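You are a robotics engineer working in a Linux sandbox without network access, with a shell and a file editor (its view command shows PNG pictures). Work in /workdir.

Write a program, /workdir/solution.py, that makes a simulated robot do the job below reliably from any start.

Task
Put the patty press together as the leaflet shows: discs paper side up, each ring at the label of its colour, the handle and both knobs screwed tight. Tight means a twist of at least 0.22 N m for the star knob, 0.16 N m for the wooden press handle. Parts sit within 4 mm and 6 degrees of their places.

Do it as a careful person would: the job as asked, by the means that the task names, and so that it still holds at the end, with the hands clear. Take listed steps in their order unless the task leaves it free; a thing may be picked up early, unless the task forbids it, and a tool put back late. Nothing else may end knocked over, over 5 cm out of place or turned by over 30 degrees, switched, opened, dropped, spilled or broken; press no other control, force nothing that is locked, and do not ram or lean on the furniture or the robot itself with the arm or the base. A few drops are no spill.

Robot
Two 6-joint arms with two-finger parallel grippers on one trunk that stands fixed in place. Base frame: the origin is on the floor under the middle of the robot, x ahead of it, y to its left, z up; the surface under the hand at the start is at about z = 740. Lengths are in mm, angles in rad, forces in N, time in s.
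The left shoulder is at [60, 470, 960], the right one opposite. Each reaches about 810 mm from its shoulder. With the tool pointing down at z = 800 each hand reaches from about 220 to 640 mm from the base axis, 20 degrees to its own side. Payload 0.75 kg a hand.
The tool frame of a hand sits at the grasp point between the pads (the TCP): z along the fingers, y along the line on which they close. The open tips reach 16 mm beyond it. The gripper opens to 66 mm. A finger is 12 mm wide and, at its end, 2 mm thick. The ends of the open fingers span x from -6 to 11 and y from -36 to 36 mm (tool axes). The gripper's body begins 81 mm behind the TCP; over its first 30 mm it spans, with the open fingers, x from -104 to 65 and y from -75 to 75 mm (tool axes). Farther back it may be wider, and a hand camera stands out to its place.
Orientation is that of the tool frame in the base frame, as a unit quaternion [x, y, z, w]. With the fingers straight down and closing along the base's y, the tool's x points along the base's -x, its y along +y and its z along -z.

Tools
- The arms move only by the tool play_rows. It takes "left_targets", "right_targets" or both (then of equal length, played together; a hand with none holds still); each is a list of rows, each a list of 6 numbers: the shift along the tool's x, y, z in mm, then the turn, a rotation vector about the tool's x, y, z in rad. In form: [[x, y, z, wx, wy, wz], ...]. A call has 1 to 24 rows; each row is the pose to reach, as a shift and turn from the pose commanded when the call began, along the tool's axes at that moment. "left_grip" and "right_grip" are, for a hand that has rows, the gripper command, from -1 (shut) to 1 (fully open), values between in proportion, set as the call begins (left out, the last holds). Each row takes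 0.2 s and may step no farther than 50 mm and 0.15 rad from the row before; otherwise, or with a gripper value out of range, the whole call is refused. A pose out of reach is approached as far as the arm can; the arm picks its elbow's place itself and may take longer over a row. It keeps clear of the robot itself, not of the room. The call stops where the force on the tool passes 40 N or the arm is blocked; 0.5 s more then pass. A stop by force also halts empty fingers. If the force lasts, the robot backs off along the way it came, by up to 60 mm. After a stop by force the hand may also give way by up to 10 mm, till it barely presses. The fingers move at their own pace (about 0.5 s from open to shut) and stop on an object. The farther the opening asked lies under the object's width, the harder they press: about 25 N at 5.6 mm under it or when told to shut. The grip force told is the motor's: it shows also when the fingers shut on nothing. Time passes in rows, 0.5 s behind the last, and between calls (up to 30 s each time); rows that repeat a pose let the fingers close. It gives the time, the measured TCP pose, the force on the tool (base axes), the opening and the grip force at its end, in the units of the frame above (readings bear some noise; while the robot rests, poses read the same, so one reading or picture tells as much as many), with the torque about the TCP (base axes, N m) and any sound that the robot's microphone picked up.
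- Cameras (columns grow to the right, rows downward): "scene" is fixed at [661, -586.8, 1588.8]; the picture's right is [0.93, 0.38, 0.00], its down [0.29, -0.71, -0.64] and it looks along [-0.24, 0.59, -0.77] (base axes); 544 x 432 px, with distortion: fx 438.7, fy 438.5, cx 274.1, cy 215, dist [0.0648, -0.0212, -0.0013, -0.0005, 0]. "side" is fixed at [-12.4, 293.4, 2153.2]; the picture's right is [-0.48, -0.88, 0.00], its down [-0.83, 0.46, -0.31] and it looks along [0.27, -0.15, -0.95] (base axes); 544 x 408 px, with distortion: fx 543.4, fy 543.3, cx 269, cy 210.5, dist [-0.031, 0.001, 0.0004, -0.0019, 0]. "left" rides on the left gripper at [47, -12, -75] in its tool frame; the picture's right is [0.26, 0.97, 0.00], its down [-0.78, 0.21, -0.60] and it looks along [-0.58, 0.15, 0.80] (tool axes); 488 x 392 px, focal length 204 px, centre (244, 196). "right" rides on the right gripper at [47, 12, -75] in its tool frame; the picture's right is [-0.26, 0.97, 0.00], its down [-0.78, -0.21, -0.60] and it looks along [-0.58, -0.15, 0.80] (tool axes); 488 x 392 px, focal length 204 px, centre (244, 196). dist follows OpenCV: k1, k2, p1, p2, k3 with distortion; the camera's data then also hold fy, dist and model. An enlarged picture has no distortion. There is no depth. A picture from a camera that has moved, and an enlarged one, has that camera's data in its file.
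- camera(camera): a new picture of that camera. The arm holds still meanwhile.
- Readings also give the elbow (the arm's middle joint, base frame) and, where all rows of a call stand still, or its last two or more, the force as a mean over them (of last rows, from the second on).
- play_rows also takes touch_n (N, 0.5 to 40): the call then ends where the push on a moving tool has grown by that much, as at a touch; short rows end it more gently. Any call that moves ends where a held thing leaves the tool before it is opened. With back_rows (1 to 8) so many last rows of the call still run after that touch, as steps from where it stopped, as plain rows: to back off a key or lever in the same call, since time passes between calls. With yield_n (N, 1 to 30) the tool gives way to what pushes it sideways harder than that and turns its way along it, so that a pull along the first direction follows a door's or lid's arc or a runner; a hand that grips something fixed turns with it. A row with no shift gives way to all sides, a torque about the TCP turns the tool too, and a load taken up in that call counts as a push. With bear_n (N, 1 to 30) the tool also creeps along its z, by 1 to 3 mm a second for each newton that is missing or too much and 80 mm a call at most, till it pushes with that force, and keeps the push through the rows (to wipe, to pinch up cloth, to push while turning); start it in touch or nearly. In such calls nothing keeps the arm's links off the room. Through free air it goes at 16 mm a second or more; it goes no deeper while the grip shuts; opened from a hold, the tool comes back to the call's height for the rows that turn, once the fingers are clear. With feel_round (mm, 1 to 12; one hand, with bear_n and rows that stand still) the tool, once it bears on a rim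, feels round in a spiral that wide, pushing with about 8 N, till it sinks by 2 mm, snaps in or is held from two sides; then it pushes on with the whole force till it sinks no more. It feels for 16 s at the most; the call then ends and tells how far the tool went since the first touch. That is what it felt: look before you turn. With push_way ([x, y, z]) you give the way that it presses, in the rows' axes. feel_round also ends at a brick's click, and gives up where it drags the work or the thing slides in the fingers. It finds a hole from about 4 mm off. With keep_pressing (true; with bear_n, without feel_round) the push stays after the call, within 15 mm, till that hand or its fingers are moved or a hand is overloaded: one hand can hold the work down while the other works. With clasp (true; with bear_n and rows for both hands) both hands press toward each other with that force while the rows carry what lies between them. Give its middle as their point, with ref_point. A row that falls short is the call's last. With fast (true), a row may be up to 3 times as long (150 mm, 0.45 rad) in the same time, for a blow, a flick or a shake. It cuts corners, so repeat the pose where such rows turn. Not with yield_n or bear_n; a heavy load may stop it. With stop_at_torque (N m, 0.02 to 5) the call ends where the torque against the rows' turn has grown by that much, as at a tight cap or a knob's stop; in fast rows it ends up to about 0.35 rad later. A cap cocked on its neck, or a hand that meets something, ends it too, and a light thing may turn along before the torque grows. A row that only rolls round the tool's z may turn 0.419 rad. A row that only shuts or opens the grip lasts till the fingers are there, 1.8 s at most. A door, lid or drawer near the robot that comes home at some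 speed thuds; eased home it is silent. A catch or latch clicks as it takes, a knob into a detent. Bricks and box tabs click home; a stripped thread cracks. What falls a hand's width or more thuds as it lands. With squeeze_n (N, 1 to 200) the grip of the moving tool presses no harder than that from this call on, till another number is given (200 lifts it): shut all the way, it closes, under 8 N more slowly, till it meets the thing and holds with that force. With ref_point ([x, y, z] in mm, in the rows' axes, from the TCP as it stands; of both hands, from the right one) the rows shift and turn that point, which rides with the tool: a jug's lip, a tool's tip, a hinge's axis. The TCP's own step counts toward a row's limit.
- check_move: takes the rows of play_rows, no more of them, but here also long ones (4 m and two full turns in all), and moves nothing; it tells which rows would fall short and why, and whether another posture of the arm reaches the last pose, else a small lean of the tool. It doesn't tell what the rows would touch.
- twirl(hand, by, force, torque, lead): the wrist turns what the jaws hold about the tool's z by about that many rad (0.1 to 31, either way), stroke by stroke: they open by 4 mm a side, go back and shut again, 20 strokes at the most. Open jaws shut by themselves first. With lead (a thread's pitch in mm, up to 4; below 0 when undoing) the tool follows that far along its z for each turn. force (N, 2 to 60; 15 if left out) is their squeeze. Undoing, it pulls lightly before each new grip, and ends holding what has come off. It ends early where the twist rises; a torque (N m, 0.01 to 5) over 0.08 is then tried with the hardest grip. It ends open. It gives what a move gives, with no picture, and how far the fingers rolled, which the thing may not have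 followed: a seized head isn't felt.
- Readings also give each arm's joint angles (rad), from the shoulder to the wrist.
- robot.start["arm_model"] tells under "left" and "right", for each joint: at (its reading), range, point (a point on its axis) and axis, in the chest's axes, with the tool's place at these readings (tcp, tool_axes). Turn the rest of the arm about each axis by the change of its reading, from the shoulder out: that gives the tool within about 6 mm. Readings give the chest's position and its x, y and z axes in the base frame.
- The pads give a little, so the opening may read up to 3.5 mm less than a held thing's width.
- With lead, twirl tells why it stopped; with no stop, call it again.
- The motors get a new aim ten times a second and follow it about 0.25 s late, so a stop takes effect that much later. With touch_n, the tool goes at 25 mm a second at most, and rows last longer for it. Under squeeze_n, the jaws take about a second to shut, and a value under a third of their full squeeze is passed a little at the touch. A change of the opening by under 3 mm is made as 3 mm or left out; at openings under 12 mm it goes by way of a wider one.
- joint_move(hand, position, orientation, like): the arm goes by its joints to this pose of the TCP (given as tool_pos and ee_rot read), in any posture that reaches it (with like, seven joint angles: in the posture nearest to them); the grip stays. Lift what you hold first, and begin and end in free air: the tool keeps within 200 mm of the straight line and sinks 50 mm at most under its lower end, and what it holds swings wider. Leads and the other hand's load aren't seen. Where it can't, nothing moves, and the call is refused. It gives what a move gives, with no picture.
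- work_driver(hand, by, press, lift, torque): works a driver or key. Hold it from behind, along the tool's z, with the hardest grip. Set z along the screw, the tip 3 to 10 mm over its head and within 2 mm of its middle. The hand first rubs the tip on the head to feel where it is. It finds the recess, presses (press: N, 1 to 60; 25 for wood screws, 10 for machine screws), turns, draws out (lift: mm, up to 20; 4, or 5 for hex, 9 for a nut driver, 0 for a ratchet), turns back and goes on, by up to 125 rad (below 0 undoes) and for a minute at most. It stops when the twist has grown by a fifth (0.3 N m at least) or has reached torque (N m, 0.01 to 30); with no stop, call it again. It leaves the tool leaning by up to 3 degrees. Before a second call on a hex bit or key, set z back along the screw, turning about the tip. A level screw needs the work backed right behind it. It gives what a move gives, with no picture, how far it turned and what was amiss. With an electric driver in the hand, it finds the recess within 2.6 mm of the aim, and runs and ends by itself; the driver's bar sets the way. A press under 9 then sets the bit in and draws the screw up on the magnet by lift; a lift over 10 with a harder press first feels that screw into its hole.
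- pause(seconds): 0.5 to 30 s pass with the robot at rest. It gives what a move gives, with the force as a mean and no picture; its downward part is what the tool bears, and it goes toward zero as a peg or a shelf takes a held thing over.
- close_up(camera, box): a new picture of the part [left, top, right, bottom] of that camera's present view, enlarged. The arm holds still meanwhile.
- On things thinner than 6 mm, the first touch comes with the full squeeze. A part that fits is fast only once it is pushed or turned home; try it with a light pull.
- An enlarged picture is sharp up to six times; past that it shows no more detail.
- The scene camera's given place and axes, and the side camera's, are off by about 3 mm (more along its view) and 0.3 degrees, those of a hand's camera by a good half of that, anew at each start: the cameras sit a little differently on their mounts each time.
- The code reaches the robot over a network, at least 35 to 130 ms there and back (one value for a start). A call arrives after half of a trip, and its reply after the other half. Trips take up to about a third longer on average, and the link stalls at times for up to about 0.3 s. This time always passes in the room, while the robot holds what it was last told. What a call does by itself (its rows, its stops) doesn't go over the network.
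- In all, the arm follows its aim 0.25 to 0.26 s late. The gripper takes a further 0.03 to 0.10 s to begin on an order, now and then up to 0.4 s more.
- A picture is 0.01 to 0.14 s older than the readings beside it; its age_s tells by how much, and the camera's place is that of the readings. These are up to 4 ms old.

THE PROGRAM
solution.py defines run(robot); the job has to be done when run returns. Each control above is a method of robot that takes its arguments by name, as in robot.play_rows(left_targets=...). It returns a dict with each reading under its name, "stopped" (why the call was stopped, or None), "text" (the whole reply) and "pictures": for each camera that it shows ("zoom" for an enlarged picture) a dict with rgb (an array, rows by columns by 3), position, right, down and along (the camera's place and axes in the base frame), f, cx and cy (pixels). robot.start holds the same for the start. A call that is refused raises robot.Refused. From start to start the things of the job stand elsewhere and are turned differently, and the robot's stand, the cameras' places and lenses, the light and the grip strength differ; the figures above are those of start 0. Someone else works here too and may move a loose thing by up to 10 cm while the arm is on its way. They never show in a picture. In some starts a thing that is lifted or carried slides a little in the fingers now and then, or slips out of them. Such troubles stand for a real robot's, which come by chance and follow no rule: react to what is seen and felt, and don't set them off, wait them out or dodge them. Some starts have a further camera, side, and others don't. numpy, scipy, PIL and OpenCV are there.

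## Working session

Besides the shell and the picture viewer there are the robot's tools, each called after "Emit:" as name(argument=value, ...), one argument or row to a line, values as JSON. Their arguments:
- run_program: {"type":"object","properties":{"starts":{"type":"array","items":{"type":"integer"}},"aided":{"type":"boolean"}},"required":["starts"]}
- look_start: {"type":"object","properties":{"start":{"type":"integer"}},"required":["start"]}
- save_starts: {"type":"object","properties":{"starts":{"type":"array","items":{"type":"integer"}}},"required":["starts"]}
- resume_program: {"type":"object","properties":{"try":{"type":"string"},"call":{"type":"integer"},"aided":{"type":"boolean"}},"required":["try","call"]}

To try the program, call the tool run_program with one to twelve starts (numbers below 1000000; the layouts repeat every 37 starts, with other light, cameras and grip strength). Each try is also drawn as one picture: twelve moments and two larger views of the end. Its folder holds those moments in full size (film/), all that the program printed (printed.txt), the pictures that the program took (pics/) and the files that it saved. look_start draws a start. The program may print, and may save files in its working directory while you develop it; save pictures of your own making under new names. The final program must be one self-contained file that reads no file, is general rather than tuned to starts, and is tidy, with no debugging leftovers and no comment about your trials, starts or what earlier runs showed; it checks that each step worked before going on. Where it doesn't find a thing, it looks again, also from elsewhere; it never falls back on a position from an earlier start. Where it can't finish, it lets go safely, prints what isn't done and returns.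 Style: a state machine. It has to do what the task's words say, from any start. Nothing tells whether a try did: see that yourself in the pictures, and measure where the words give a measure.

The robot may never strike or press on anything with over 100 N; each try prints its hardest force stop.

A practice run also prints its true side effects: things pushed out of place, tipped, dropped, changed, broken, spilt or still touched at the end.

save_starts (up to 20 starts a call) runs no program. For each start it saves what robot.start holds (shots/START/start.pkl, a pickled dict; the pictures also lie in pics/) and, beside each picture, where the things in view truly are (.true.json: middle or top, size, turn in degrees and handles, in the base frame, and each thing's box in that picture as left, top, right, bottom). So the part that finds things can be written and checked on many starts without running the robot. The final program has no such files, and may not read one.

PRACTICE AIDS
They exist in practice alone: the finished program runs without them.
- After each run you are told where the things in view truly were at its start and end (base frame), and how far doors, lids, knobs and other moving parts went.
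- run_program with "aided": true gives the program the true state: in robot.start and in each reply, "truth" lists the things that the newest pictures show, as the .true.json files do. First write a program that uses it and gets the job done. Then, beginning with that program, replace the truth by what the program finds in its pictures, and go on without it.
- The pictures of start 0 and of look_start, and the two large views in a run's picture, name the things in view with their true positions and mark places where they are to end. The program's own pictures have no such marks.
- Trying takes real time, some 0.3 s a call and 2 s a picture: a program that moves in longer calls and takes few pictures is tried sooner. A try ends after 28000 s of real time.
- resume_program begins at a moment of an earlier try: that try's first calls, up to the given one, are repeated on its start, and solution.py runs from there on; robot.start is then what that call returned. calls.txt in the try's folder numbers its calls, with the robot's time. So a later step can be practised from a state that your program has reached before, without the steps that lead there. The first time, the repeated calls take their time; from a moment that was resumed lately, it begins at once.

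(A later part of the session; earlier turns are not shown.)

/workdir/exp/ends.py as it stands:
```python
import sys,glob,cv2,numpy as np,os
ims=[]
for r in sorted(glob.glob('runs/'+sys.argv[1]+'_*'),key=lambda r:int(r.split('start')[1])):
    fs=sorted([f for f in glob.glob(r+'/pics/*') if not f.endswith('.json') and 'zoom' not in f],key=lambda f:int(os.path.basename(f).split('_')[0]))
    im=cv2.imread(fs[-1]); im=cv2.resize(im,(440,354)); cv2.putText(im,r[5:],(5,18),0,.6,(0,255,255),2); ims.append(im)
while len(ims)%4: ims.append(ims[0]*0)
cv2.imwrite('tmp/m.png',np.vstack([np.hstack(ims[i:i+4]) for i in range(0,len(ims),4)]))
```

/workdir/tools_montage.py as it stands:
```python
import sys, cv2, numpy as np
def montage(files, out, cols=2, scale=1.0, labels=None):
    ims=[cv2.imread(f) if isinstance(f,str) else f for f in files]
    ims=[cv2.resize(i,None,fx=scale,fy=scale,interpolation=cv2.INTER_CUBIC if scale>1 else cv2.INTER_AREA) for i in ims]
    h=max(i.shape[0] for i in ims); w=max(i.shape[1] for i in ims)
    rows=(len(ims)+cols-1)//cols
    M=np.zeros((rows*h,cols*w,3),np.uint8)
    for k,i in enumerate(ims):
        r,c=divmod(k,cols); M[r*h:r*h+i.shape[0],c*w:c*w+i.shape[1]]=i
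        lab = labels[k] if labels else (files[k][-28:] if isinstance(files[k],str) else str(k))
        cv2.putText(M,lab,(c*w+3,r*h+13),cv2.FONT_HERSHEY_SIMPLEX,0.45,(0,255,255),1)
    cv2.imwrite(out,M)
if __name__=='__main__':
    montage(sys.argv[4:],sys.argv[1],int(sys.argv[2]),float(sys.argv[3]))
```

```bash
cd /workdir && cat src/j_job.py
```

```text
# ---------------------------------------------------------------------------
# The job
# ---------------------------------------------------------------------------

class State(Enum):
    SURVEY = auto()     # look over the table with both hands' cameras
    CHOOSE = auto()     # take the leaflet's next step and plan a move for it
    SEARCH = auto()     # look for a missing part from other places
    APPROACH = auto()   # go over the part and see that it is still there
    GRASP = auto()
    CARRY = auto()
    INSERT = auto()
    SET_DOWN = auto()   # put the part on the table, for the other hand or another grip
    SCREW = auto()
    VERIFY = auto()     # see that the part sits in its place
    RECOVER = auto()    # get clear after trouble
    INSPECT = auto()    # see how the press stands after trouble
    FINISH = auto()     # let go, draw back and tell what isn't done
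    END = auto()


PARK = (310, 480, 1020, 0, 0)
LOOKOUTS = ((360, 170, 960, -15, 18), (400, 120, 960, -42, -5), (420, 270, 970, -20, -18), (380, 400, 970, 0, -22))
MORE_LOOKOUTS = ((380, 90, 960, -55, 40), (330, 260, 1000, -25, 25), (380, 300, 1020, -10, 5))
NUDGES = ((0, 0), (0, 0), (1.3, 0), (-1.3, 0), (0, 1.3), (0, -1.3))     # aims for the tries to put a part in
PITCH = 1.5
TWIST_MARGIN = 1.55                                                     # of the twist that is asked
MOST = {"troubles": 8, "moves": 14, "searches": 2}                      # in one step


def station(hand, x, y, z, yaw, lean):
    """A pose that is given for the left hand, mirrored for the right one."""
    sign = 1 if hand.side == "left" else -1
    return pose((x, sign * y, z), pointing(sign * yaw * DEG, lean * DEG))


class Progress:
    """What the strokes on a screwed part have shown so far."""

    def __init__(self, slot):
        self.slot, self.heights = slot, []
        self.firm = 0       # strokes near the seat that have ended on more twist than is asked
        self.turns = 0.0    # of the fingers near the seat

    @property
    def seated(self):
        return self.heights[-1] < self.slot.seat + 2

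    @property
    def tight(self):
        """After firm strokes, or after so many turns that the fingers must have been slipping at their full grip."""
        return self.firm >= 2 or self.turns > 3

    def stalls(self, strokes):
        """Whether so many last strokes have failed to bring the part nearer to its seat."""
        heights = self.heights[-1 - strokes:]
        return not self.seated and len(heights) > strokes and max(heights) < heights[-1] + 0.45

    def note(self, turn, firm):
        if self.seated:
            self.firm += firm
            self.turns += turn / (2 * math.pi)


class Job:
    def __init__(self, robot):
        self.robot, self.calibration = robot, Calibration()
        self.hands = [Hand(robot, side, self.calibration) for side in ("right", "left")]
        self.world = World(self.calibration)
        self.hand = self.hands[0]                       # the one at work; the other is parked
        self.slot = self.thing = self.move = None       # the step, its part and the plan for it
        self.held = None                                # the part's pose in tool axes while it is held
        self.doubt = False                              # whether the press may not be as it is thought to be
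        self.sought = set()                             # missing kinds of parts that have been searched for
        self.spent = Counter()                          # in this step, of what MOST limits

    def run(self):
        state = State.SURVEY
        while state is not State.END:
            try:
                state = getattr(self, state.name.lower())()
            except (Trouble, self.robot.Refused) as trouble:
                print(f"{state.name.lower()} ({self.slot.name if self.slot else 'start'}): {trouble}")
                self.spent["troubles"] += 1
                if state is State.FINISH:
                    return
                hopeless = self.slot is None or self.spent["troubles"] > MOST["troubles"] + 2
                state = State.FINISH if hopeless else State.RECOVER

    # -- Moving ------------------------------------------------------------

    def outline(self):
        """Points of the working hand and what it holds, in tool axes."""
        load = [] if self.held is None else [apply(self.held, self.thing.kind.skin)]
        return np.vstack([GRIPPER_BODY, finger_skin(self.hand.width), *load])

    def travel(self, target):
        self.hand.follow(route(self.hand, target, self.world.room(), self.outline()))

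    def work_with(self, hand):
        if hand is not self.hand:
            self.travel(station(self.hand, *PARK))
            self.hand = hand

    def holds(self):
        return self.held is not None and self.move.pick.kind.fills(self.hand.width)

    def take_hold(self, kind):
        self.hand.grip(0)
        self.hand.relax()
        if not kind.fills(self.hand.width):
            raise Trouble(f"the fingers haven't got the {kind.name}")

    def let_go(self):
        """Opens the fingers and goes up to where the camera looks down on the part."""
        hand = self.hand
        hand.grip(np.clip(hand.width + 13, 30, OPEN))
        self.held = None
        hand.glide(*hover_over(hand.T, self.world.room(), self.outline()))

    def lift_out(self, height):
        """Raises the held part to a height over its place's entry, if it is lower."""
        gap = self.world.place_of(self.slot, self.slot.entry + height)[2, 3] - (self.hand.T @ self.held)[2, 3]
        if gap > 1:
            self.hand.rise(gap)

    def goal(self, height):
        """The pose that the held part is to have at a height over where it first meets its place."""
        if self.move.spot is not None:
            return shifted(self.move.spot, height * UP)
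        return self.world.place_of(self.slot, self.slot.entry + height)

    def tool_for(self, goal):
        """The planned pose of the tool, corrected so that the held part comes to lie at goal."""
        R = self.move.put.tool[:3, :3]
        R = rot(swing(R @ self.held[:3, 2], goal[:3, 2])) @ R
        if self.thing.kind is BAR:
            R = rot(wrap(2 * (heading(goal[:, 0]) - heading(R @ self.held[:3, 0]))) / 2 * UP) @ R
        return pose(goal[:3, 3] - R @ self.held[:3, 3], R)

    # -- Looking -----------------------------------------------------------

    def load(self):
        """What the hand holds, as something that hides other things."""
        return [] if self.held is None else [(self.thing.kind.shape, self.hand.T @ self.held, 2.0)]

    def look_round(self, fallen=False):
        """Takes a wide picture, notes what it shows of the base and the loose parts, and returns it."""
        hand, picture = self.hand, self.hand.look()
        self.world.track_base(hand, [picture], self.load())
        if self.held is not None:
            picture.cover(apply(hand.T @ self.held, self.thing.kind.skin))
        self.world.scan(hand, picture, fallen)
        return picture

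    def see_base(self, pictures=None):
        """Measures where the base is, from a wide picture and any enlarged ones; False if it is hidden."""
        hand, world = self.hand, self.world
        pictures = pictures or [hand.look()]
        sight = world.track_base(hand, pictures, self.load())
        if sight is not Sight.MISSED:
            return sight is Sight.SEEN
        self.calibration.loosen_base(5, 0.03)
        if world.track_base(hand, pictures[:1], self.load()) is Sight.SEEN or world.find_base(hand, pictures[0]):
            return True
        self.doubt = True
        raise Trouble("the base isn't where it was")

    def locate(self, kind, T, own, slot=None):
        """A part's pose from an enlarged picture; own is the covariance of where it was thought to be."""
        hand, others = self.hand, self.world.occluders(slot)
        for reach, astray in ((8, 0), (30, 8)):
            prior = self.calibration.expect(hand, T, own + scatter(astray, 0, 0, 0), slot is not None)
            fit = search([hand.look_closely(kind, T, 1.5 * reach)], kind.shape, prior, others, reach, kind.yaws)
            if fit.score >= kind.sure - 0.08 * (slot is not None) and fit.count >= 25:
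                return self.calibration.learn(hand, prior, fit, slot is not None)
        raise Trouble(f"the {kind.name} isn't seen where it should be")

    def see_held(self, target=()):
        """Measures how the part sits in the fingers; returns the picture, which also shows the target's points."""
        hand, kind = self.hand, self.move.pick.kind
        if not self.holds():
            raise Trouble(f"the {kind.name} isn't in the fingers")
        picture = hand.look_at(np.vstack([apply(self.held, kind.skin), *(apply(inv(hand.T), p) for p in target)]), 18)
        others = [(shape, inv(hand.T) @ T, margin) for shape, T, margin in self.world.occluders()]
        fit = search([picture], kind.shape, between_pads(kind, self.held), others, 5, kind.yaws)
        if fit.score < kind.sure + 0.2:
            slid = find_slid(picture, kind, self.held, others)
            if slid.score > max(fit.score + 0.1, 0.55) and slid.count > 1.06 * fit.count and slid.support > fit.support:
                fit = slid
        if fit.support > 0.45:
            self.held = fit.T
        elif self.move.spot is None:
            raise Trouble(f"the {kind.name} isn't made out in the fingers")
        return hand.placed(picture)

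    def line_up(self, height):
        """Brings the held part to a height over its place and measures both from there."""
        hand, kind = self.hand, self.thing.kind
        for _ in range(3):
            self.check_hold()
            hand.come_down_to(self.tool_for(self.goal(height)))
            close = self.see_held([apply(self.goal(-8), kind.skin[kind.skin[:, 2] < 1])])
            pictures = [hand.look(), close]
            self.see_base(pictures)
            if kind is HANDLE:
                self.world.track_stud(hand, pictures, self.load())
            miss = hand.miss(self.tool_for(self.goal(height)), self.held[:3, 3])
            if norm(miss[:2]) < 4 and norm(miss[3:]) < 0.05:
                return

    def check_hold(self):
        """Sees to it that a part that has slid in the fingers can still be put in."""
        slot, tool = self.slot, self.tool_for(self.world.place_of(self.slot))
        if (apart(tool, self.move.put.tool) > (8, 0.12)).any() and np.isinf(
                cost_of(self.hand, slot.kind, tool, self.world.room(), slot.entry - slot.seat + 12)):
            raise Trouble(f"the {slot.kind.name} has slid too far in the fingers")

    # -- States ------------------------------------------------------------

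    def survey(self):
        """Goes round the lookouts till the base is found, which calibrates the arms, and then again to take stock."""
        world = self.world
        for hand in self.hands:
            hand.relax()
            hand.sweep_to(station(hand, *PARK), width=OPEN)
        for lookouts in (LOOKOUTS, LOOKOUTS, MORE_LOOKOUTS, LOOKOUTS + MORE_LOOKOUTS):
            calibrated = world.has_base
            for hand in self.hands:
                for lookout in lookouts:
                    hand.sweep_to(station(hand, *lookout))
                    hand.measured = hand.measured or hand.find_mount()
                    picture = hand.look()
                    if world.has_base:
                        world.track_base(hand, [picture])
                    else:
                        world.find_base(hand, picture)
                    if calibrated:
                        world.ground.take_in(picture)
                        world.leaflet.take_in(picture)
                        world.scan(hand, picture)
                hand.sweep_to(station(hand, *PARK))
            if world.leaflet.T is not None:
                return State.CHOOSE
        raise Trouble("the base or the leaflet isn't found")

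    def choose(self):
        world = self.world
        slot = self.slot if self.doubt else next((slot for slot in world.slots if not slot.done), None)
        if slot is None:
            return State.FINISH
        if slot is not self.slot:
            self.slot, self.spent = slot, Counter()
            for hand in self.hands:
                hand.failures.clear()
        if self.spent["troubles"] > MOST["troubles"] or self.spent["moves"] > MOST["moves"]:
            return State.FINISH
        if self.doubt:
            return State.INSPECT
        self.spent["moves"] += 1
        if slot.filled:
            return State.SCREW
        self.sought &= set(world.missing())
        if self.sought != set(world.missing()):
            return State.SEARCH
        for thing in world.things if self.spent["moves"] < 4 else ():
            move = Move() if thing.kind is slot.kind else plan_clearing(world, self.hands, thing)
            if np.isfinite(move.cost):
                self.move, self.thing = move, thing
                return State.APPROACH
        things = [thing for thing in world.things if thing.kind is slot.kind]
        things = [thing for thing in things if thing.home is not None] or things
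        move, thing = plan_best(world, self.hands, things, slot) if things else (Move(), None)
        if things and np.isinf(move.cost):
            move, thing = plan_unblocking(world, self.hands, things)
        if np.isinf(move.cost):
            return State.SEARCH if self.spent["searches"] < MOST["searches"] else State.FINISH
        self.move, self.thing = move, thing
        return State.APPROACH

    def search(self):
        world = self.world
        self.spent["searches"] += 1
        self.sought = set(world.missing())
        low, high = world.ground.outline.min(0), world.ground.outline.max(0)
        points = [np.array([x, y, TABLE]) for x in np.linspace(low[0] + 50, high[0] - 130, 3)
                  for y in np.linspace(low[1] + 60, high[1] - 60, 6)]
        while points:
            point = points.pop(np.argmin([norm(point - self.hand.T[:3, 3]) for point in points]))
            hand = min(self.hands, key=lambda h: norm(point - h.link.shoulder))
            views = viewpoints(hand, point, world.room())
            if views:
                self.work_with(hand)
                self.travel(views[min(len(views), self.spent["searches"]) - 1])
                self.look_round(fallen=True)
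            if self.sought - set(world.missing()):
                self.spent["searches"] = 0
                break
        return State.CHOOSE

    def approach(self):
        """Keeps to the plan if the part is found again near its place; else plans anew, rather with another lean."""
        pick, planned, world = self.move.pick, self.thing, self.world
        self.work_with(pick.hand)
        self.hand.grip(opening(pick.kind))
        self.travel(hover_over(pick.tool, world.room(), self.outline())[1])
        self.look_round(fallen=not planned.stands)
        near = [thing for thing in world.things if thing.like(planned, 25) is not None]
        if near:
            self.thing = thing = min(near, key=lambda thing: norm(thing.middle - planned.middle))
            thing.T = thing.like(planned, 25)
            pick.follow(thing.T)
            if np.isfinite(cost_of(self.hand, pick.kind, pick.tool, world.room(thing), 30, 2)):
                return State.GRASP
        self.hand.failures[pick.lean] += 1
        return State.CHOOSE

    def grasp(self):
        hand, thing, kind, pick = self.hand, self.thing, self.move.pick.kind, self.move.pick
        pad, loose = pad_of(kind), 0.004 if thing.stands and thing.home is None else 0.03
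        gap = apply(thing.T, kind.skin)[:, 2].max() + 7 - apply(pick.tool, fingers(kind))[:, 2].min()
        for _ in range(3):
            hand.come_down_to(shifted(pick.tool, gap * UP))
            thing.T = self.locate(kind, resting(thing), scatter(4, 100 * loose, loose, 0.2))
            pick.follow(resting(thing))
            miss = hand.miss(pick.tool, pad)
            if norm(miss[:2]) < 4 and norm(miss[3:]) < 0.06:
                break
        if hand.lower(pick.tool, pad, 4.0) > 3:
            raise Trouble("the fingers don't get down beside the " + kind.name)
        self.take_hold(kind)
        self.world.things.remove(thing)
        self.held = between_pads(kind, inv(hand.T) @ thing.T).T
        hand.rise(32)
        if thing.home is not None:
            self.lift_out(18)
        self.see_held()
        return State.CARRY

    def carry(self):
        height = 70 if self.move.spot is not None or self.slot.entry < 50 else 40
        over = self.tool_for(self.goal(height))
        if self.move.spot is not None:
            self.travel(over)
            return State.SET_DOWN
        for T in base_views(self.world, self.hand, over, self.thing.kind, self.held)[:3]:
            self.travel(T)
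            self.see_held()
            if self.see_base():
                if apart(T, over)[0] > 1:
                    self.travel(self.tool_for(self.goal(height)))
                return State.INSERT
        raise Trouble("the base is hidden from the camera")

    def insert(self):
        hand, slot, kind = self.hand, self.slot, self.thing.kind
        depth = 4 if slot.twist else slot.entry - slot.seat
        steered = min(depth, POST_TOP - SHOULDER + 4 if kind is BAR else 5)
        for nudge in NUDGES:
            self.line_up(10)
            foot, mouth = self.held[:3, 3], self.goal(-steered) @ pose((*nudge, 0))
            above = hand.lower(self.tool_for(mouth), foot, 2.0, yaw_arm=POST_X * (kind is BAR))
            if above < DOWN and depth > steered:
                above = hand.lower(self.tool_for(self.goal(-depth)), foot, min(10.0, depth / 4), guided=True)
            self.calibration.loosen_base(0.5, 0.003)
            hand.relax()
            if above < DOWN:
                break
            self.lift_out(18)
            self.see_held()
        else:
            raise Trouble(f"the {kind.name} doesn't go in")
        if not self.holds():
            raise Trouble(f"the {kind.name} isn't in the fingers")
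        slot.height = slot.entry - 5 if slot.twist else slot.seat
        if slot.twist:
            hand.circle(hand.T, foot, -40 * DEG, 1.5)
        self.let_go()
        return State.SCREW if slot.twist else State.VERIFY

    def set_down(self):
        """Lets go only once the part is down on the table; where it came from is known to be free."""
        hand, world, kind, spot = self.hand, self.world, self.thing.kind, self.move.spot
        self.see_held()
        picture = self.look_round()
        taken = is_taken(picture, kind, spot) or world.room().clearance(apply(self.goal(2), kind.skin), 0) < 2
        for _ in range(0 if taken and apart(spot, self.thing.table_pose)[0] > 1 else 2):
            hand.come_down_to(self.tool_for(self.goal(14)))
            self.see_held()
            above = hand.lower(self.tool_for(self.goal(-1)), self.held[:3, 3], 2.5)
            hand.relax()
            if above < 4.5:
                self.thing = Thing(kind, resting(Thing(kind, hand.T @ self.held)))
                world.things.append(self.thing)
                self.let_go()
                return State.CHOOSE
        world.barred.append(spot[:3, 3])
        raise Trouble(f"the spot for the {kind.name} isn't free")

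    def screw(self):
        """Turns the part down stroke by stroke, till it is at its seat and takes more twist than is asked."""
        slot, kind, world = self.slot, self.slot.kind, self.world
        room, pad = world.room(), pad_of(kind)
        plans = [plan_strokes(hand, kind, world.place_of(slot), room) for hand in self.hands]
        strokes = min(plans, key=lambda plan: plan.cost + (plan.hand is not self.hand))
        if np.isinf(strokes.cost):
            raise Trouble(f"no hand can turn the {kind.name}")
        self.work_with(hand := strokes.hand)
        hand.grip(opening(kind))
        T = world.place_of(slot, slot.height)
        self.travel(hover_over(upright(T[:3, 3], strokes.first) @ grasp(kind, strokes.lean), room, self.outline(), 45)[1])
        progress, at = Progress(slot), None
        while not progress.tight:
            self.see_base()
            T = self.locate(kind, T, scatter(0.6, 4 if at is None else 1.5, 0.01, 0.3), slot)
            progress.heights.append(height := T[2, 3] - self.calibration.base[2, 3])
            slot.height = float(np.clip(height, slot.seat, slot.entry))
            if norm(T[:2, 3] - world.place_of(slot)[:2, 3]) > 3:
                raise Trouble(f"the {kind.name} isn't on its thread")
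            if progress.stalls(10):
                hand.failures[strokes.lean] += 1
                raise Trouble(f"the {kind.name} doesn't go down on its thread")
            start, span = strokes.next_on(kind, T)
            tool = upright(world.place_of(slot, slot.height)[:3, 3], start) @ grasp(kind, strokes.lean)
            if at is None:
                hand.come_down_to(shifted(tool, 6 * UP))
            else:
                turn = (start - at + 0.5) % (2 * math.pi) - 0.5
                hand.circle(turned(tool, -turn * UP, apply(tool, pad)), pad, turn, -4, 0.125)
            hand.lower(tool, pad, 2.5)
            gently = height < slot.seat + 0.7 + PITCH * span / (2 * math.pi)
            span, step = (min(span, 1.14), 0.05) if gently else (span, 0.11)
            turn, firm = self.stroke(span, 4.0 if progress.stalls(3) else 1.5, step)
            progress.note(turn, firm)
            hand.grip(opening(kind))
            at, T = start - turn, T @ upright((0, 0, -PITCH * turn / (2 * math.pi)), -turn)
        slot.tight = True
        self.let_go()
        return State.VERIFY

    def stroke(self, span, press, step):
        """Takes the part and turns it clockwise; returns the angle and whether the twist has stopped the turn."""
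        hand, kind = self.hand, self.slot.kind
        self.take_hold(kind)
        begin, firm = hand.T, False
        try:
            hand.circle(begin, pad_of(kind), -span, press + PITCH * span / (2 * math.pi), step,
                        stop_at_torque=TWIST_MARGIN * self.slot.twist)
        except Stopped as stop:
            if "torque" not in str(stop):
                raise
            firm = True
        self.calibration.loosen_base(0.5, 0.003)
        return (heading(begin[:, 1]) - heading(hand.T[:, 1]) + 0.3) % (2 * math.pi) - 0.3, firm

    def verify(self):
        slot, world = self.slot, self.world
        self.see_base()
        T = self.locate(slot.kind, world.place_of(slot), scatter(1.5, 2, 0.03, 0.02 if slot.kind is BAR else 0.3), slot)
        if world.height_in(slot, T) is None:
            raise Trouble(f"the {slot.kind.name} doesn't sit in its place")
        return State.CHOOSE

    def recover(self):
        """Takes a held part back to where it was picked up; else gets clear and looks round."""
        hand, world, thing = self.hand, self.world, self.thing
        hand.relax()
        if self.move is not None and not self.slot.filled:
            hand.failures[self.move.pick.lean] += 1
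        if self.holds() and not self.slot.filled:
            if self.move.spot is None:
                self.lift_out(18)
            self.move = plan_return(world, thing, self.move.pick)
            return State.CARRY
        self.doubt = self.doubt or self.held is not None or self.slot.filled
        if self.doubt:
            self.calibration.loosen_base(6, 0.04)
        self.let_go()
        if thing in world.things:
            world.things.remove(thing)
            self.doubt = self.doubt or thing.home is not None
        self.look_round(fallen=True)
        return State.CHOOSE

    def inspect(self):
        """Looks down on the step's place, for the base and for a part that lies in that place or askew on it."""
        slot, world, room = self.slot, self.world, self.world.room()
        place = world.place_of(slot)[:3, 3]
        views = [(hand, tool) for hand in sorted(self.hands, key=lambda hand: hand is not self.hand)
                 for tool in viewpoints(hand, place, room)[:4]]
        for hand, tool in views[self.spent["inspections"] % 2::2][:3]:
            self.work_with(hand)
            self.travel(tool)
            self.spent["inspections"] += 1
            T = world.find_on_press(hand, slot) if self.see_base() else None
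            if T is not None:
                slot.height = world.height_in(slot, T)
                if not slot.filled:
                    slot.tight = False
                    world.things.append(Thing(slot.kind, T, home=self.thing.table_pose))
                break
            self.look_round(fallen=True)
            if not slot.filled and slot.kind not in world.missing():
                break
        self.doubt = False
        return State.CHOOSE

    def finish(self):
        hand, undone = self.hand, [slot.name for slot in self.world.slots if not slot.done]
        print("Not done: " + ", ".join(undone) if undone else "The press is put together.")
        if self.slot is None:
            return State.END
        if self.holds():
            hand.lower(shifted(hand.T, (TABLE - hand.T[2, 3]) * UP), self.held[:3, 3], 5.0, guided=True)
            hand.relax()
        if hand.squeeze > 2 or self.held is not None:
            self.let_go()
        self.travel(station(hand, *PARK))
        return State.END


def run(robot):
    Job(robot).run()
```

```bash
cd /workdir && cat src/f_hand.py src/e_kin.py
```

```text
# ---------------------------------------------------------------------------
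# Calibration: a Kalman filter over both arms' errors and the place of the base
# ---------------------------------------------------------------------------

class Calibration:
    """Each arm has lasting joint offsets, offsets that change with its posture, and an offset of the tool."""

    LASTING = np.array([14, 8, 8, 35, 25, 50]) / 1000
    PASSING = np.array([1.5, 2.5, 2.5, 6, 6, 5]) / 1000
    TOOL = np.array([0.8, 0.8, 0.8, 0.004, 0.004, 0.004])
    FLOOR = scatter(0.12, 0.12, 0.0008, 0.0008)
    ARMS = {"left": slice(0, 18), "right": slice(18, 36)}
    BASE = slice(36, 39)

    def __init__(self):
        arm = np.r_[self.LASTING, self.PASSING, self.TOOL]
        self.x, self.P = np.zeros(39), np.diag(np.r_[arm, arm, 0, 0, 0] ** 2)

    def offsets(self, side):
        lasting, passing, tool = self.x[self.ARMS[side]].reshape(3, 6)
        return lasting + passing, changed(np.eye(4), tool)

    def travel(self, side, angle):
        """Forgets what holds only near a posture, as the joints turn by angle."""
        keep, renew = np.ones(39), np.zeros(39)
        rows = np.arange(39)[self.ARMS[side]][6:12]
        keep[rows] = math.exp(-angle / 0.8 - 0.01)
        renew[rows] = (1 - keep[rows] ** 2) * self.PASSING ** 2
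        self.x, self.P = keep * self.x, self.P * np.outer(keep, keep) + np.diag(renew)

    @property
    def base(self):
        x, y, yaw = self.x[self.BASE]
        return upright((x, y, TABLE + PLATE), yaw)

    def put_base(self, T, side, yaw):
        self.x[self.BASE] = T[0, 3], T[1, 3], heading(T[:, 0])
        self.P[self.BASE], self.P[:, self.BASE] = 0, 0
        self.loosen_base(side, yaw)

    def loosen_base(self, side, yaw):
        self.P[self.BASE, self.BASE] += np.diag(np.square([side, side, yaw]))

    def slopes(self, hand, T, on_base):
        """How the pose at which a hand's camera finds a thing changes with the state."""
        H = np.zeros((6, 39))
        joints = hand.link.slopes(hand.q + self.offsets(hand.side)[0])
        tool = np.kron(np.eye(2), hand.T[:3, :3])
        H[:, self.ARMS[hand.side]] = -lever(T[:3, 3] - hand.T[:3, 3]) @ np.hstack([joints, joints, tool])
        if on_base:
            H[:, self.BASE] = lever(T[:3, 3] - self.base[:3, 3])[:, [0, 1, 5]]
        return H

    def expect(self, hand, T, own, on_base=False):
        """Where the camera should find a thing at T whose own pose has the covariance own."""
        H = self.slopes(hand, T, on_base)
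        return Fit(T, H @ self.P @ H.T + own + self.FLOOR)

    def learn(self, hand, prior, fit, on_base=False):
        """Takes in a fit that was made from an expected pose; returns the thing's pose in the room."""
        seen = inv(hand.T) @ fit.T
        gain = self.P @ self.slopes(hand, prior.T, on_base).T @ np.linalg.inv(prior.spread)
        self.x = self.x + gain @ fit.moved
        kept = np.linalg.inv(np.linalg.inv(prior.spread) + np.linalg.inv(
            np.linalg.inv(np.linalg.inv(fit.spread) - np.linalg.inv(prior.spread) * 0.999) + self.FLOOR))
        self.P = self.P - gain @ (prior.spread - kept) @ gain.T
        return hand.T @ seen


# ---------------------------------------------------------------------------
# A hand with its camera
# ---------------------------------------------------------------------------

OPEN = 66.0
DOWN = 2.2      # so little above its aim, a tool counts as down


class Trouble(Exception):
    """A step didn't work."""


class Stopped(Trouble):
    """The robot ended a move early."""


class Hand:
    """Moves by joint angles. Each joint sags and sticks within a band of lags, so the commands lead by that much."""

    # The band's middle and half width in mrad, each as a constant and per mm that the joint lifts the tool in a radian.
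    SAG = np.array([[0, -4, -4.1, 0, -1, 0], [0, 0.031, 0.009, 0.054, 0.025, 0]]) / 1000
    STICK = np.array([[1.8, 4, 5.4, 2.8, 3.7, 2.6], [0, -0.0175, 0, 0, 0, 0]]) / 1000
    LEAST = np.array([0.6, 1.0, 1.5, 2.0, 2.0, 2.0]) / 1000     # a joint doesn't turn back for less
    STEERING = np.array([1.0, 0, 0, 1.5, 3.0, 3.0])             # shares of the joints in small corrections
    NOISE, ENCODER = np.array([0.15, 0.15, 0.15, 0.002, 0.002, 0.002]), 0.0005

    def __init__(self, robot, side, calibration):
        self.robot, self.side, self.calibration = robot, side, calibration
        self.link = Linkage(robot.start, side)
        self.mount, self.measured = camera_mount(side), False
        self.q = self.link.angles(robot.start[side + "_joint angles"])
        self.take(robot.start)
        self.command, self.sense = self.q.copy(), np.zeros(6)    # sense: the way that each joint turned last
        self.failures = Counter()                                # of each lean, in the present step

    def take(self, reply):
        read = pose(reply[self.side + "_tool_pos"], Rotation.from_quat(reply[self.side + "_ee_rot"]).as_matrix())
        before, q = self.q, self.link.angles(reply[self.side + "_joint angles"])
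        slopes = self.link.slopes(q) / self.NOISE[:, None]
        miss = change(self.link.forward(q), read) / self.NOISE
        self.q = q + np.linalg.solve(slopes.T @ slopes + np.eye(6) / self.ENCODER ** 2, slopes.T @ miss)
        self.calibration.travel(self.side, norm(self.q - before))
        self.width, self.squeeze = reply[self.side + "_gripper_width"], reply[self.side + "_grasp_force"]
        self.reply = reply

    def pose_at(self, q):
        offsets, tool = self.calibration.offsets(self.side)
        return self.link.forward(q + offsets) @ tool

    def angles_for(self, T):
        offsets, tool = self.calibration.offsets(self.side)
        return self.link.inverse(T @ inv(tool)) - offsets

    @property
    def T(self):
        """The true pose of the tool, as far as it is known."""
        return self.pose_at(self.q)

    def lag(self, q, sense):
        weights = np.stack([np.ones(6), self.link.slopes(q)[2]])
        return ((self.SAG + sense * self.STICK) * weights).sum(0)

    def anchor(self, command):
        """Sets the joints' commands outright, which clears the error that rows add up."""
        T = self.link.forward(command)
        try:
            self.take(self.robot.joint_move(hand=self.side, position=T[:3, 3].tolist(),
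                                            orientation=Rotation.from_matrix(T[:3, :3]).as_quat().tolist(),
                                            like=list(self.reply[self.side + "_joint angles"])))
            self.command = command
        except self.robot.Refused:
            self.send([command] * 2)

    def relax(self):
        """Puts each joint's command in the middle of its band, so that the tool presses on nothing."""
        self.sense = np.zeros(6)
        self.anchor(self.q + self.lag(self.q, self.sense))

    def send(self, commands, width=None, **options):
        """Plays commanded joint angles as rows."""
        if width is not None:
            options[self.side + "_grip"] = float(np.clip(2 * width / OPEN - 1, -1, 1))
        steps = []
        for a, b in zip([self.command, *commands], commands):
            parts = (apart(self.link.forward(a), self.link.forward(b)) / (44, 0.135)).max()
            steps += list(np.linspace(a, b, int(parts) + 2)[1:])
        for first in range(0, len(steps), 24):
            back, batch = inv(self.link.forward(self.command)), steps[first:first + 24]
            rows = [change(np.eye(4), back @ self.link.forward(q)).tolist() for q in batch]
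            self.take(self.robot.play_rows(**{self.side + "_targets": rows}, **options))
            self.command = batch[-1]
            if stop := self.reply["stopped"]:
                self.relax()
                raise Stopped(stop)

    def commands_for(self, postures):
        """Yields for each posture the commands that lead to it; joints that turn back first take up their slack."""
        at, command = self.q, self.command
        extra = np.clip(command - at - self.lag(at, self.sense), -0.05, 0.05)
        for q in postures:
            onward = np.sign(q - at) == self.sense
            turns = ~onward & (np.abs(q - at) > self.LEAST)
            self.sense = np.where(turns, np.sign(q - at), self.sense)
            lag = self.lag(q, self.sense) + extra
            slack = [np.where(turns, at + lag, command)] if turns[1:3].any() else []
            at = np.where(onward | turns, q, at)
            command = at + lag
            yield slack + [command]

    def follow(self, postures, **options):
        """Goes through postures in one flowing move."""
        steps = list(self.commands_for(postures))
        for slack in steps[0][:-1]:     # not as a row: a stop on torque takes its axis from the first row
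            self.anchor(slack)
        self.send([commands[-1] for commands in steps + steps[-1:]], **options)
        self.relax()

    def step_through(self, postures):
        """Goes through postures that lie close together one by one, which is more exact."""
        for q, commands in zip(postures, self.commands_for(postures)):
            for command in commands:
                self.anchor(command)
                if self.reply["stopped"] or (command is commands[-1] and apart(self.pose_at(q), self.T)[0] > 18):
                    self.relax()
                    raise Stopped("the hand is held up")

    def line(self, start, end, step=20.0):
        """The postures along a straight line."""
        distance, angle = apart(start, end)
        count = max(1, math.ceil(max(distance / step, angle / 0.08)))
        return [self.angles_for(between(start, end, (k + 1) / count)) for k in range(count)]

    def arc(self, start, end, step=28.0):
        """The postures between two poses as each joint turns evenly."""
        first, last, count = self.angles_for(start), self.angles_for(end), 1
        while True:
            postures = np.linspace(first, last, count + 1)
            poses = [self.link.forward(q) for q in postures]
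            if all(d < step and a < step / 280 for d, a in map(apart, poses, poses[1:])):
                return list(postures[1:])
            count += 1 + count // 4

    def glide(self, *stops):
        """Goes along straight lines."""
        self.step_through([q for pair in zip((self.T, *stops), stops) for q in self.line(*pair)])

    def sweep_to(self, T, **options):
        self.follow(self.arc(self.T, T), **options)

    def rise(self, height):
        self.glide(shifted(self.T, height * UP))

    def circle(self, start, point, angle, sink, step=0.1, **options):
        """Turns from the pose start about the vertical through a point (tool axes) and sinks meanwhile."""
        count, pivot = math.ceil(abs(angle) / step), apply(start, point)
        self.follow([self.angles_for(shifted(turned(start, share * angle * UP, pivot), -share * sink * UP))
                     for share in np.arange(1, count + 1) / count], **options)

    def miss(self, T, point):
        """The shift of a point (tool axes) and the turn that the tool lacks to the pose T."""
        return change(self.T @ pose(point), T @ pose(point))

    def steer(self, T, point, drop, yaw_arm=0.0):
        """Goes down by drop and meanwhile brings a point (tool axes) over where it is at the pose T.

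        yaw_arm is the distance from the point at which a turn about the vertical matters.
        """
        miss = self.miss(T, point)
        if norm(miss[:2]) > 2.2 or norm(miss[3:5]) > 0.022 or abs(miss[5]) > 0.05:
            self.step_through([self.angles_for(shifted(T, -(miss[2] + drop) * UP))])
            return
        rows = np.eye(6)[[0, 1, 5]] * np.array([[1], [1], [max(yaw_arm, 10)]])
        slopes = lever(self.T[:3, :3] @ point) @ self.link.slopes(self.q) * self.STEERING
        shares = np.linalg.lstsq(rows @ slopes, rows @ miss * (0.7, 0.7, 0.7 * (yaw_arm > 0)), rcond=None)[0]
        drop = max(drop + slopes[2] @ shares, 0.3 * drop)
        self.step_through([self.angles_for(shifted(self.T, -drop * UP)) + self.STEERING * shares])

    def come_down_to(self, T):
        """Goes to a pose from straight above."""
        self.glide(shifted(T, max(8.0, self.T[2, 3] - T[2, 3] - 10) * UP), T)

    def lower(self, T, point, stride, guided=False, yaw_arm=0.0):
        """Steps down to T till the tool is held up; returns how far above T a point (tool axes) ends.

        If guided, the tool keeps to the upright line that it is on and pushes harder on the way.
        Held up early, it eases off and tries again, as long as that gets it farther.
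        """
        reached = math.inf
        while True:
            above, behind = -self.miss(T, point)[2], 0.0
            while above > 0.6 and behind < (6.0 if guided and above >= DOWN else 3.5):
                drop = min(stride, max(above, 1.5))
                self.steer(self.T if guided else T, point, drop, yaw_arm)
                before, above = above, -self.miss(T, point)[2]
                short = drop - (before - above)
                behind = behind + short if short > 0.4 * drop else 0.0
            if not DOWN <= above < reached - 2:
                return above
            reached = above
            self.relax()

    def grip(self, width):
        self.send([self.command] * 4, width)

    def picture(self, data):
        """A picture of this hand's camera, placed in tool axes and with the fingers masked."""
        picture = Picture(data, self.mount)
        for hull in finger_hulls(self.width):
            picture.cover(hull)
        return picture

    def look(self):
        """A wide picture, placed in the room."""
        return self.placed(self.picture(self.robot.camera(camera=self.side)["pictures"][self.side]))

    def look_at(self, points, border=12):
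        """An enlarged picture round points, all in tool axes."""
        local = apply(inv(self.mount), points)
        pixels = WIDE_SIZE / 2 + WIDE_F * local[:, :2] / np.maximum(local[:, 2:], 10)
        low, high = np.clip([pixels.min(0) - border, pixels.max(0) + border], 0, WIDE_SIZE)
        half = WIDE_SIZE / 2 * np.clip(((high - low) / WIDE_SIZE).max(), 0.18, 1)
        middle = np.clip((low + high) / 2, half, WIDE_SIZE - half)
        box = [int(v) for v in np.r_[middle - half, middle + half]]
        return self.picture(self.robot.close_up(camera=self.side, box=box)["pictures"]["zoom"])

    def look_closely(self, kind, T, border=12):
        """An enlarged picture of a part in the room."""
        return self.placed(self.look_at(apply(inv(self.T) @ T, kind.skin), border))

    def placed(self, picture):
        picture.place = self.T @ self.mount
        return picture

    def find_mount(self):
        """Measures where the camera sits, from the open fingertips; False if they aren't made out."""
        shape = fingertip_shape(self.width)
        picture = self.look_at([(x, y, z) for x in (-14, 16) for y in (-44, 44) for z in (0, 16)])
        picture.covered[:] = 0
        prior = Fit(np.eye(4), scatter(1.6, 1.6, 0.003, 0.003))
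        starts = sweep(picture, shape, [pose(depth * self.mount[:3, 2]) for depth in (-6, -3, 0, 3, 6)], 24, most=6)
        fit = max((refine([picture], shape, prior, T, reach=8) for T in starts), key=lambda f: f.support, default=prior)
        if fit.support > 0.85:
            self.mount = inv(fit.T) @ self.mount
        return fit.support > 0.85

# ---------------------------------------------------------------------------
# Arm kinematics
# ---------------------------------------------------------------------------

class Linkage:
    """A six-joint arm with a spherical wrist. Joint angles are those of a right arm."""

    def __init__(self, start, side):
        model = start["arm_model"][side]
        used = [0, 1, 3, 4, 5, 6]
        points = np.array(model["point"], float) + start["chest position"]
        self.signs = np.array([-1, 1, 1, -1, 1, -1] if side == "left" else [1] * 6)
        self.limits = np.sort(np.array(model["range"])[used] * self.signs[:, None], axis=1)
        self.shoulder, upper = points[1], points[3] - points[1]
        self.upper, self.fore = norm(upper), norm(points[5] - points[3])
        self.hand = norm(np.array(model["tcp"]) + start["chest position"] - points[5])
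        self.crook = math.atan2(norm(upper[:2]), upper[2]) - model["at"][1]
        self.used = used

    def angles(self, reading):
        return np.array(reading)[self.used] * self.signs

    def forward(self, q):
        waist = rot(q[0] * UP)
        elbow = self.shoulder + self.upper * waist @ rot((q[1] + self.crook) * EY) @ UP
        R = waist @ rot((q[1] + q[2]) * EY)
        wrist = elbow + self.fore * R[:, 2]
        R = R @ rot(q[3] * UP) @ rot(q[4] * EY) @ rot(q[5] * UP)
        return pose(wrist + self.hand * R[:, 2], R)

    def wrist(self, T):
        return T[:3, 3] - self.hand * T[:3, 2]

    def slopes(self, q):
        """Shift and turn of the tool per turn of each joint."""
        here = self.forward(q)
        return np.stack([change(here, self.forward(q + step)) for step in 1e-5 * np.eye(6)], 1) / 1e-5

    def inverse(self, T):
        """Joint angles with the elbow up and the wrist bent down; out of reach, the arm is nearly straight."""
        reach = self.wrist(T) - self.shoulder
        span = norm(reach)
        cosine = min(math.cos(0.22), (span ** 2 - self.upper ** 2 - self.fore ** 2) / (2 * self.upper * self.fore))
        bend = math.acos(cosine)
        lift = (math.atan2(norm(reach[:2]), reach[2]) - self.crook
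                - math.atan2(self.fore * math.sin(bend), self.upper + self.fore * cosine))
        waist, elbow = heading(reach), bend + self.crook
        W = (rot(waist * UP) @ rot((lift + elbow) * EY)).T @ T[:3, :3]
        return np.array([waist, lift, elbow, math.atan2(W[1, 2], W[0, 2]),
                         math.acos(np.clip(W[2, 2], -1, 1)), math.atan2(W[2, 1], -W[2, 0])])

    def slack(self, q):
        """How far (rad) a posture is from the joints' ends and from postures that are hard to steer."""
        ends = min((q - self.limits[:, 0]).min(), (self.limits[:, 1] - q).min())
        return min(3 * (ends - 0.008), (q[2] - self.crook - 0.28) * 0.55, (q[4] - 0.1) * 0.75, 1.9 - abs(q[3]))
```

```bash
cd /workdir && cat runs/044_start325/printed.txt | tail -40; tail -30 runs/044_start325/calls.txt; ls runs/044_start325 runs/044_start325/pics | tail -30; python3 exp/ends.py 044
```

```text
screw (knob on the red side's post): there is no clear way for the right hand
inspect (knob on the red side's post): there is no clear way for the right hand
inspect (knob on the red side's post): there is no clear way for the right hand
inspect (knob on the red side's post): there is no clear way for the right hand
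inspect (knob on the red side's post): there is no clear way for the right hand
inspect (knob on the red side's post): there is no clear way for the right hand
inspect (knob on the red side's post): there is no clear way for the right hand
inspect (knob on the red side's post): there is no clear way for the right hand
inspect (knob on the red side's post): there is no clear way for the right hand
Not done: knob on the red side's post, knob on the green side's post
finish (knob on the red side's post): there is no clear way for the right hand
1697 1800.9 s joint_move
1698 1801.6 s joint_move
1699 1801.7 s camera
1700 1802.8 s joint_move
1701 1804.2 s play_rows
1702 1805.0 s joint_move
1703 1805.8 s joint_move
1704 1806.5 s joint_move
1705 1807.3 s joint_move
1706 1808.1 s joint_move
1707 1808.8 s joint_move
1708 1808.9 s camera
1709 1810.0 s joint_move
1710 1811.4 s play_rows
1711 1812.2 s joint_move
1712 1813.0 s joint_move
1713 1813.8 s joint_move
1714 1814.5 s joint_move
1715 1815.3 s joint_move
1716 1816.1 s joint_move
1717 1816.1 s camera
1718 1817.2 s joint_move
1719 1818.6 s play_rows
1720 1819.4 s joint_move
1721 1820.1 s joint_move
1722 1820.9 s joint_move
1723 1821.7 s joint_move
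1724 1822.5 s joint_move
1725 1823.2 s joint_move
1726 1823.3 s camera
867_zoom.json
867_zoom.png
873_left.json
873_left.png
880_zoom.json
880_zoom.png
893_zoom.json
893_zoom.png
897_zoom.json
897_zoom.png
898_left.json
898_left.png
904_zoom.json
904_zoom.png
930_left.json
930_left.png
937_zoom.json
937_zoom.png
950_zoom.json
950_zoom.png
955_zoom.json
955_zoom.png
956_left.json
956_left.png
963_zoom.json
963_zoom.png
994_right.json
994_right.png
999_zoom.json
999_zoom.png
```

View /workdir/tmp/m.png

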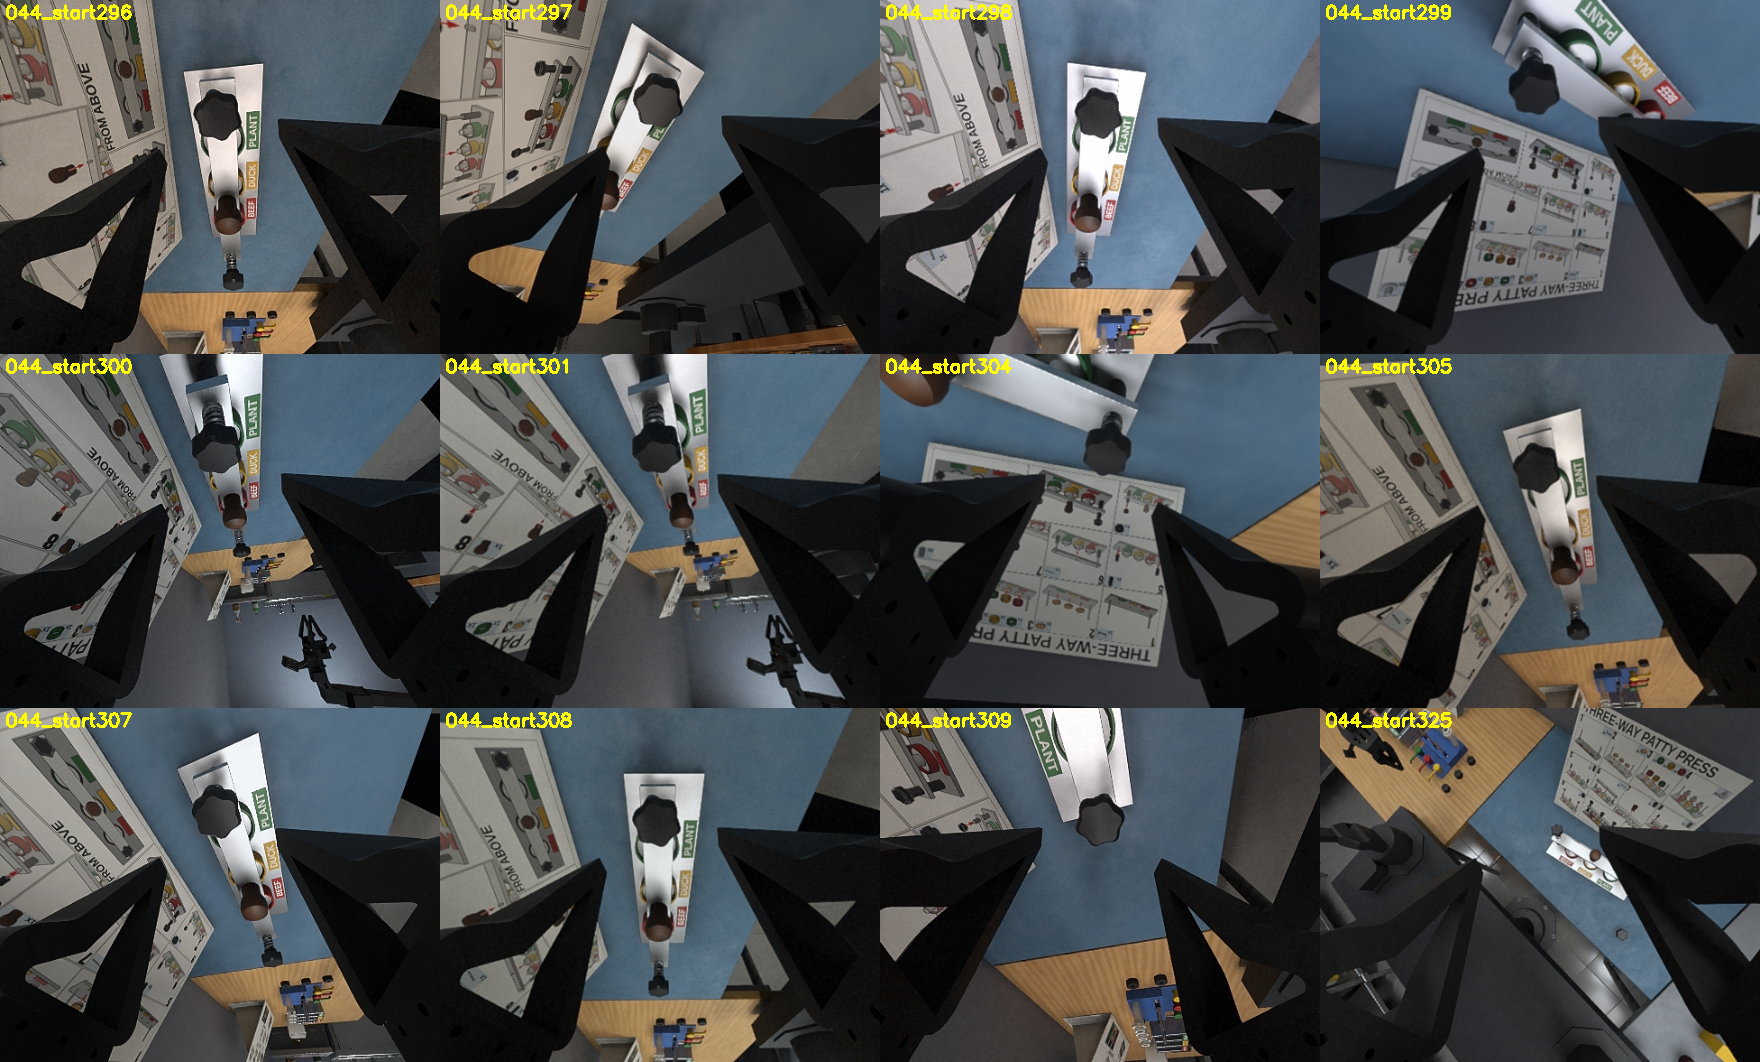

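```bash
cd /workdir && ls runs/044_start325 runs/044_start325/film; ls runs/044_start325/pics | grep png | sort -n | tail -30; cat exp/seq.py; cat mk; cat dev.py | head -120; cat exp/lg.py
```

```text
runs/044_start325:
calls.txt
film
film.png
pics
printed.txt
solution.py

runs/044_start325/film:
00_0s.png
01_47s.png
02_107s.png
03_168s.png
04_273s.png
05_422s.png
06_640s.png
07_789s.png
08_972s.png
09_1195s.png
10_1550s.png
11_1823s.png
1563_right.png
1570_zoom.png
1571_right.png
1596_right.png
1597_zoom.png
1602_right.png
1608_zoom.png
1625_zoom.png
1628_zoom.png
1629_right.png
1634_zoom.png
1635_right.png
1660_right.png
1661_zoom.png
1665_right.png
1671_zoom.png
1684_zoom.png
1688_zoom.png
1689_right.png
1695_zoom.png
1696_right.png
1723_right.png
1732_right.png
1741_right.png
1750_right.png
1759_right.png
1768_right.png
1777_right.png
1787_right.png
1796_right.png
import sys,glob,cv2,numpy as np,os
r,a,b=sys.argv[1],int(sys.argv[2]),int(sys.argv[3])
num=lambda f:int(os.path.basename(f).split('_')[0])
fs=sorted([f for f in glob.glob('runs/'+r+'/pics/*') if not f.endswith('.json') and a<=num(f)<=b],key=num)
ims=[]
for f in fs[:30]:
    im=cv2.resize(cv2.imread(f),(305,245)); cv2.putText(im,os.path.basename(f)[:-4],(5,18),0,.6,(0,255,255),2); ims.append(im)
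while len(ims)%6: ims.append(ims[0]*0)
cv2.imwrite('tmp/m.png',np.vstack([np.hstack(ims[i:i+6]) for i in range(0,len(ims),6)]))
#!/bin/bash
# mk            -> final file;  mk spy [extra files] -> with logging;  mk resume RUN CALL [extra files]
cd /workdir; cat src/[a-y]_*.py > solution.py
if [ "$1" = spy ]; then shift; cat exp/spy.py "$@" >> solution.py; fi
if [ "$1" = resume ]; then cat exp/spy.py "${@:4}" >> solution.py
python3 - "$2" "$3" >> solution.py <<'P'
import pickle,sys
L=pickle.load(open('runs/'+sys.argv[1]+'/log.pkl','rb')); n=int(sys.argv[2])
print('RESUME=pickle.loads(%r)'%pickle.dumps((L['snaps'][n],{k:v for k,v in L['start'].items() if k!='truth'},n)))
P
fi
python3 -m py_compile solution.py
"""development helpers: loads the sources into one namespace"""
import glob, json, pickle, sys, os
for _f in sorted(glob.glob('/workdir/src/[a-y]_*.py')): exec(compile(open(_f).read(),_f,'exec'))
from tools_montage import montage
np.set_printoptions(precision=2, suppress=True, linewidth=200)
def loadpic(f):
    j=json.load(open(f.replace('.png','.json'))); j['rgb']=cv2.imread(f)[:,:,::-1].copy(); return j
def draw(p,items,scale=2,gamma=0.8,crop=None):
    im=(255*(p.rgb/255.)**gamma).astype(np.uint8)[:,:,::-1].copy()
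    im=cv2.resize(im,None,fx=scale,fy=scale,interpolation=cv2.INTER_CUBIC)
    cs,_=cv2.findContours(p.covered,cv2.RETR_LIST,cv2.CHAIN_APPROX_SIMPLE)
    cv2.polylines(im,[((c+.5)*scale).astype(np.int32) for c in cs],True,(255,0,255),1)
    allp=[]
    for it in items:
        o=Outline(p,it[0],it[1],it[2] if len(it)>2 else ())
        if not len(o.local): continue
        off,w=o.candidates(2.0); ok=(w*np.exp(-.5*(off/.6)**2)).max(1)>0.08
        for u,g in zip(o.pixels,ok): cv2.circle(im,tuple(((u+.5)*scale*16-8).astype(int)),14,(0,255,0) if g else (0,0,255),-1,cv2.LINE_AA,4)
        allp.append(o.pixels)
    if crop and allp:
        c=(np.vstack(allp).mean(0)*scale).astype(int); c=np.clip(c,crop//2,np.array(im.shape[1::-1])-crop//2)
        im=im[c[1]-crop//2:c[1]+crop//2,c[0]-crop//2:c[0]+crop//2].copy()
    return im
def tool_of(r,h): return pose(r[h+'_tool_pos'],Rotation.from_quat(r[h+'_ee_rot']).as_matrix())
from dev import *
KINDS={k.name:k for k in [DISC,*RINGS.values(),FOLLOWER,SLEEVE,BAR,HANDLE,SPRING,KNOB,BASE]}
class Log:
    def __init__(s,run):
        s.d=pickle.load(open(f'runs/{run}/log.pkl','rb')); s.pics=s.d['pics']; s.fits=s.d['fits']; s.run=run
    def pic(s,i,place=None):
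        e=s.pics[i]; d=dict(e['data']); d['rgb']=cv2.imdecode(d['rgb'],1); p=Picture(d,e['mount'])
        for h in finger_hulls(e['width']): p.cover(h)
        p.place=e['T']@e['mount'] if place is None else place; return p
    def fit(s,k):
        f=s.fits[k]; return [s.pic(*x) for x in f['pics']],KINDS[f['kind']],Fit(*f['prior']),[(KINDS[n].shape,T,m) for n,T,m in f['others']]+[(POSTS,f['pics'][0][1]@inv(s.pics[f['pics'][0][0]]['T']@s.pics[f['pics'][0][0]]['mount'])@s.pics[f['pics'][0][0]]['base'],-.3)],f
    def drawfit(s,k,scale=1,which=None):
        ps,kind,prior,others,f=s.fit(k); return [draw(p,[(kind.shape,f['T'],others)],scale) for p in ps]
    def job(s,n):
        ns={}; src=open('exp/spy.py').read(); g=globals(); exec(src[src.index('def dump'):src.index('SNAPS={}')].replace('for k in KINDS','for k in KINDS.values()'),g)
        class R: start=s.d['start']
        job=Job(R); name,d=pickle.loads(s.d['snaps'][n]); restore(job,d); return job
if __name__=='__main__':
    ims=[];names=[]
    for a in sys.argv[1:]:
        if '_' in a: L=Log(a); continue
        if a[0]=='p': ims.append(draw(L.pic(int(a[1:])),[],1)); names.append(a+' '+L.pics[int(a[1:])]['tag'])
        else:
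            for im in L.drawfit(int(a)): ims.append(im); names.append('%s %s %s %.2f'%(L.run[4:],a,L.fits[int(a)]['by'],L.fits[int(a)]['support']))
    montage(ims,'tmp/m.png',3 if len(ims)<10 else 4,1 if len(ims)<10 else .75,names)
```

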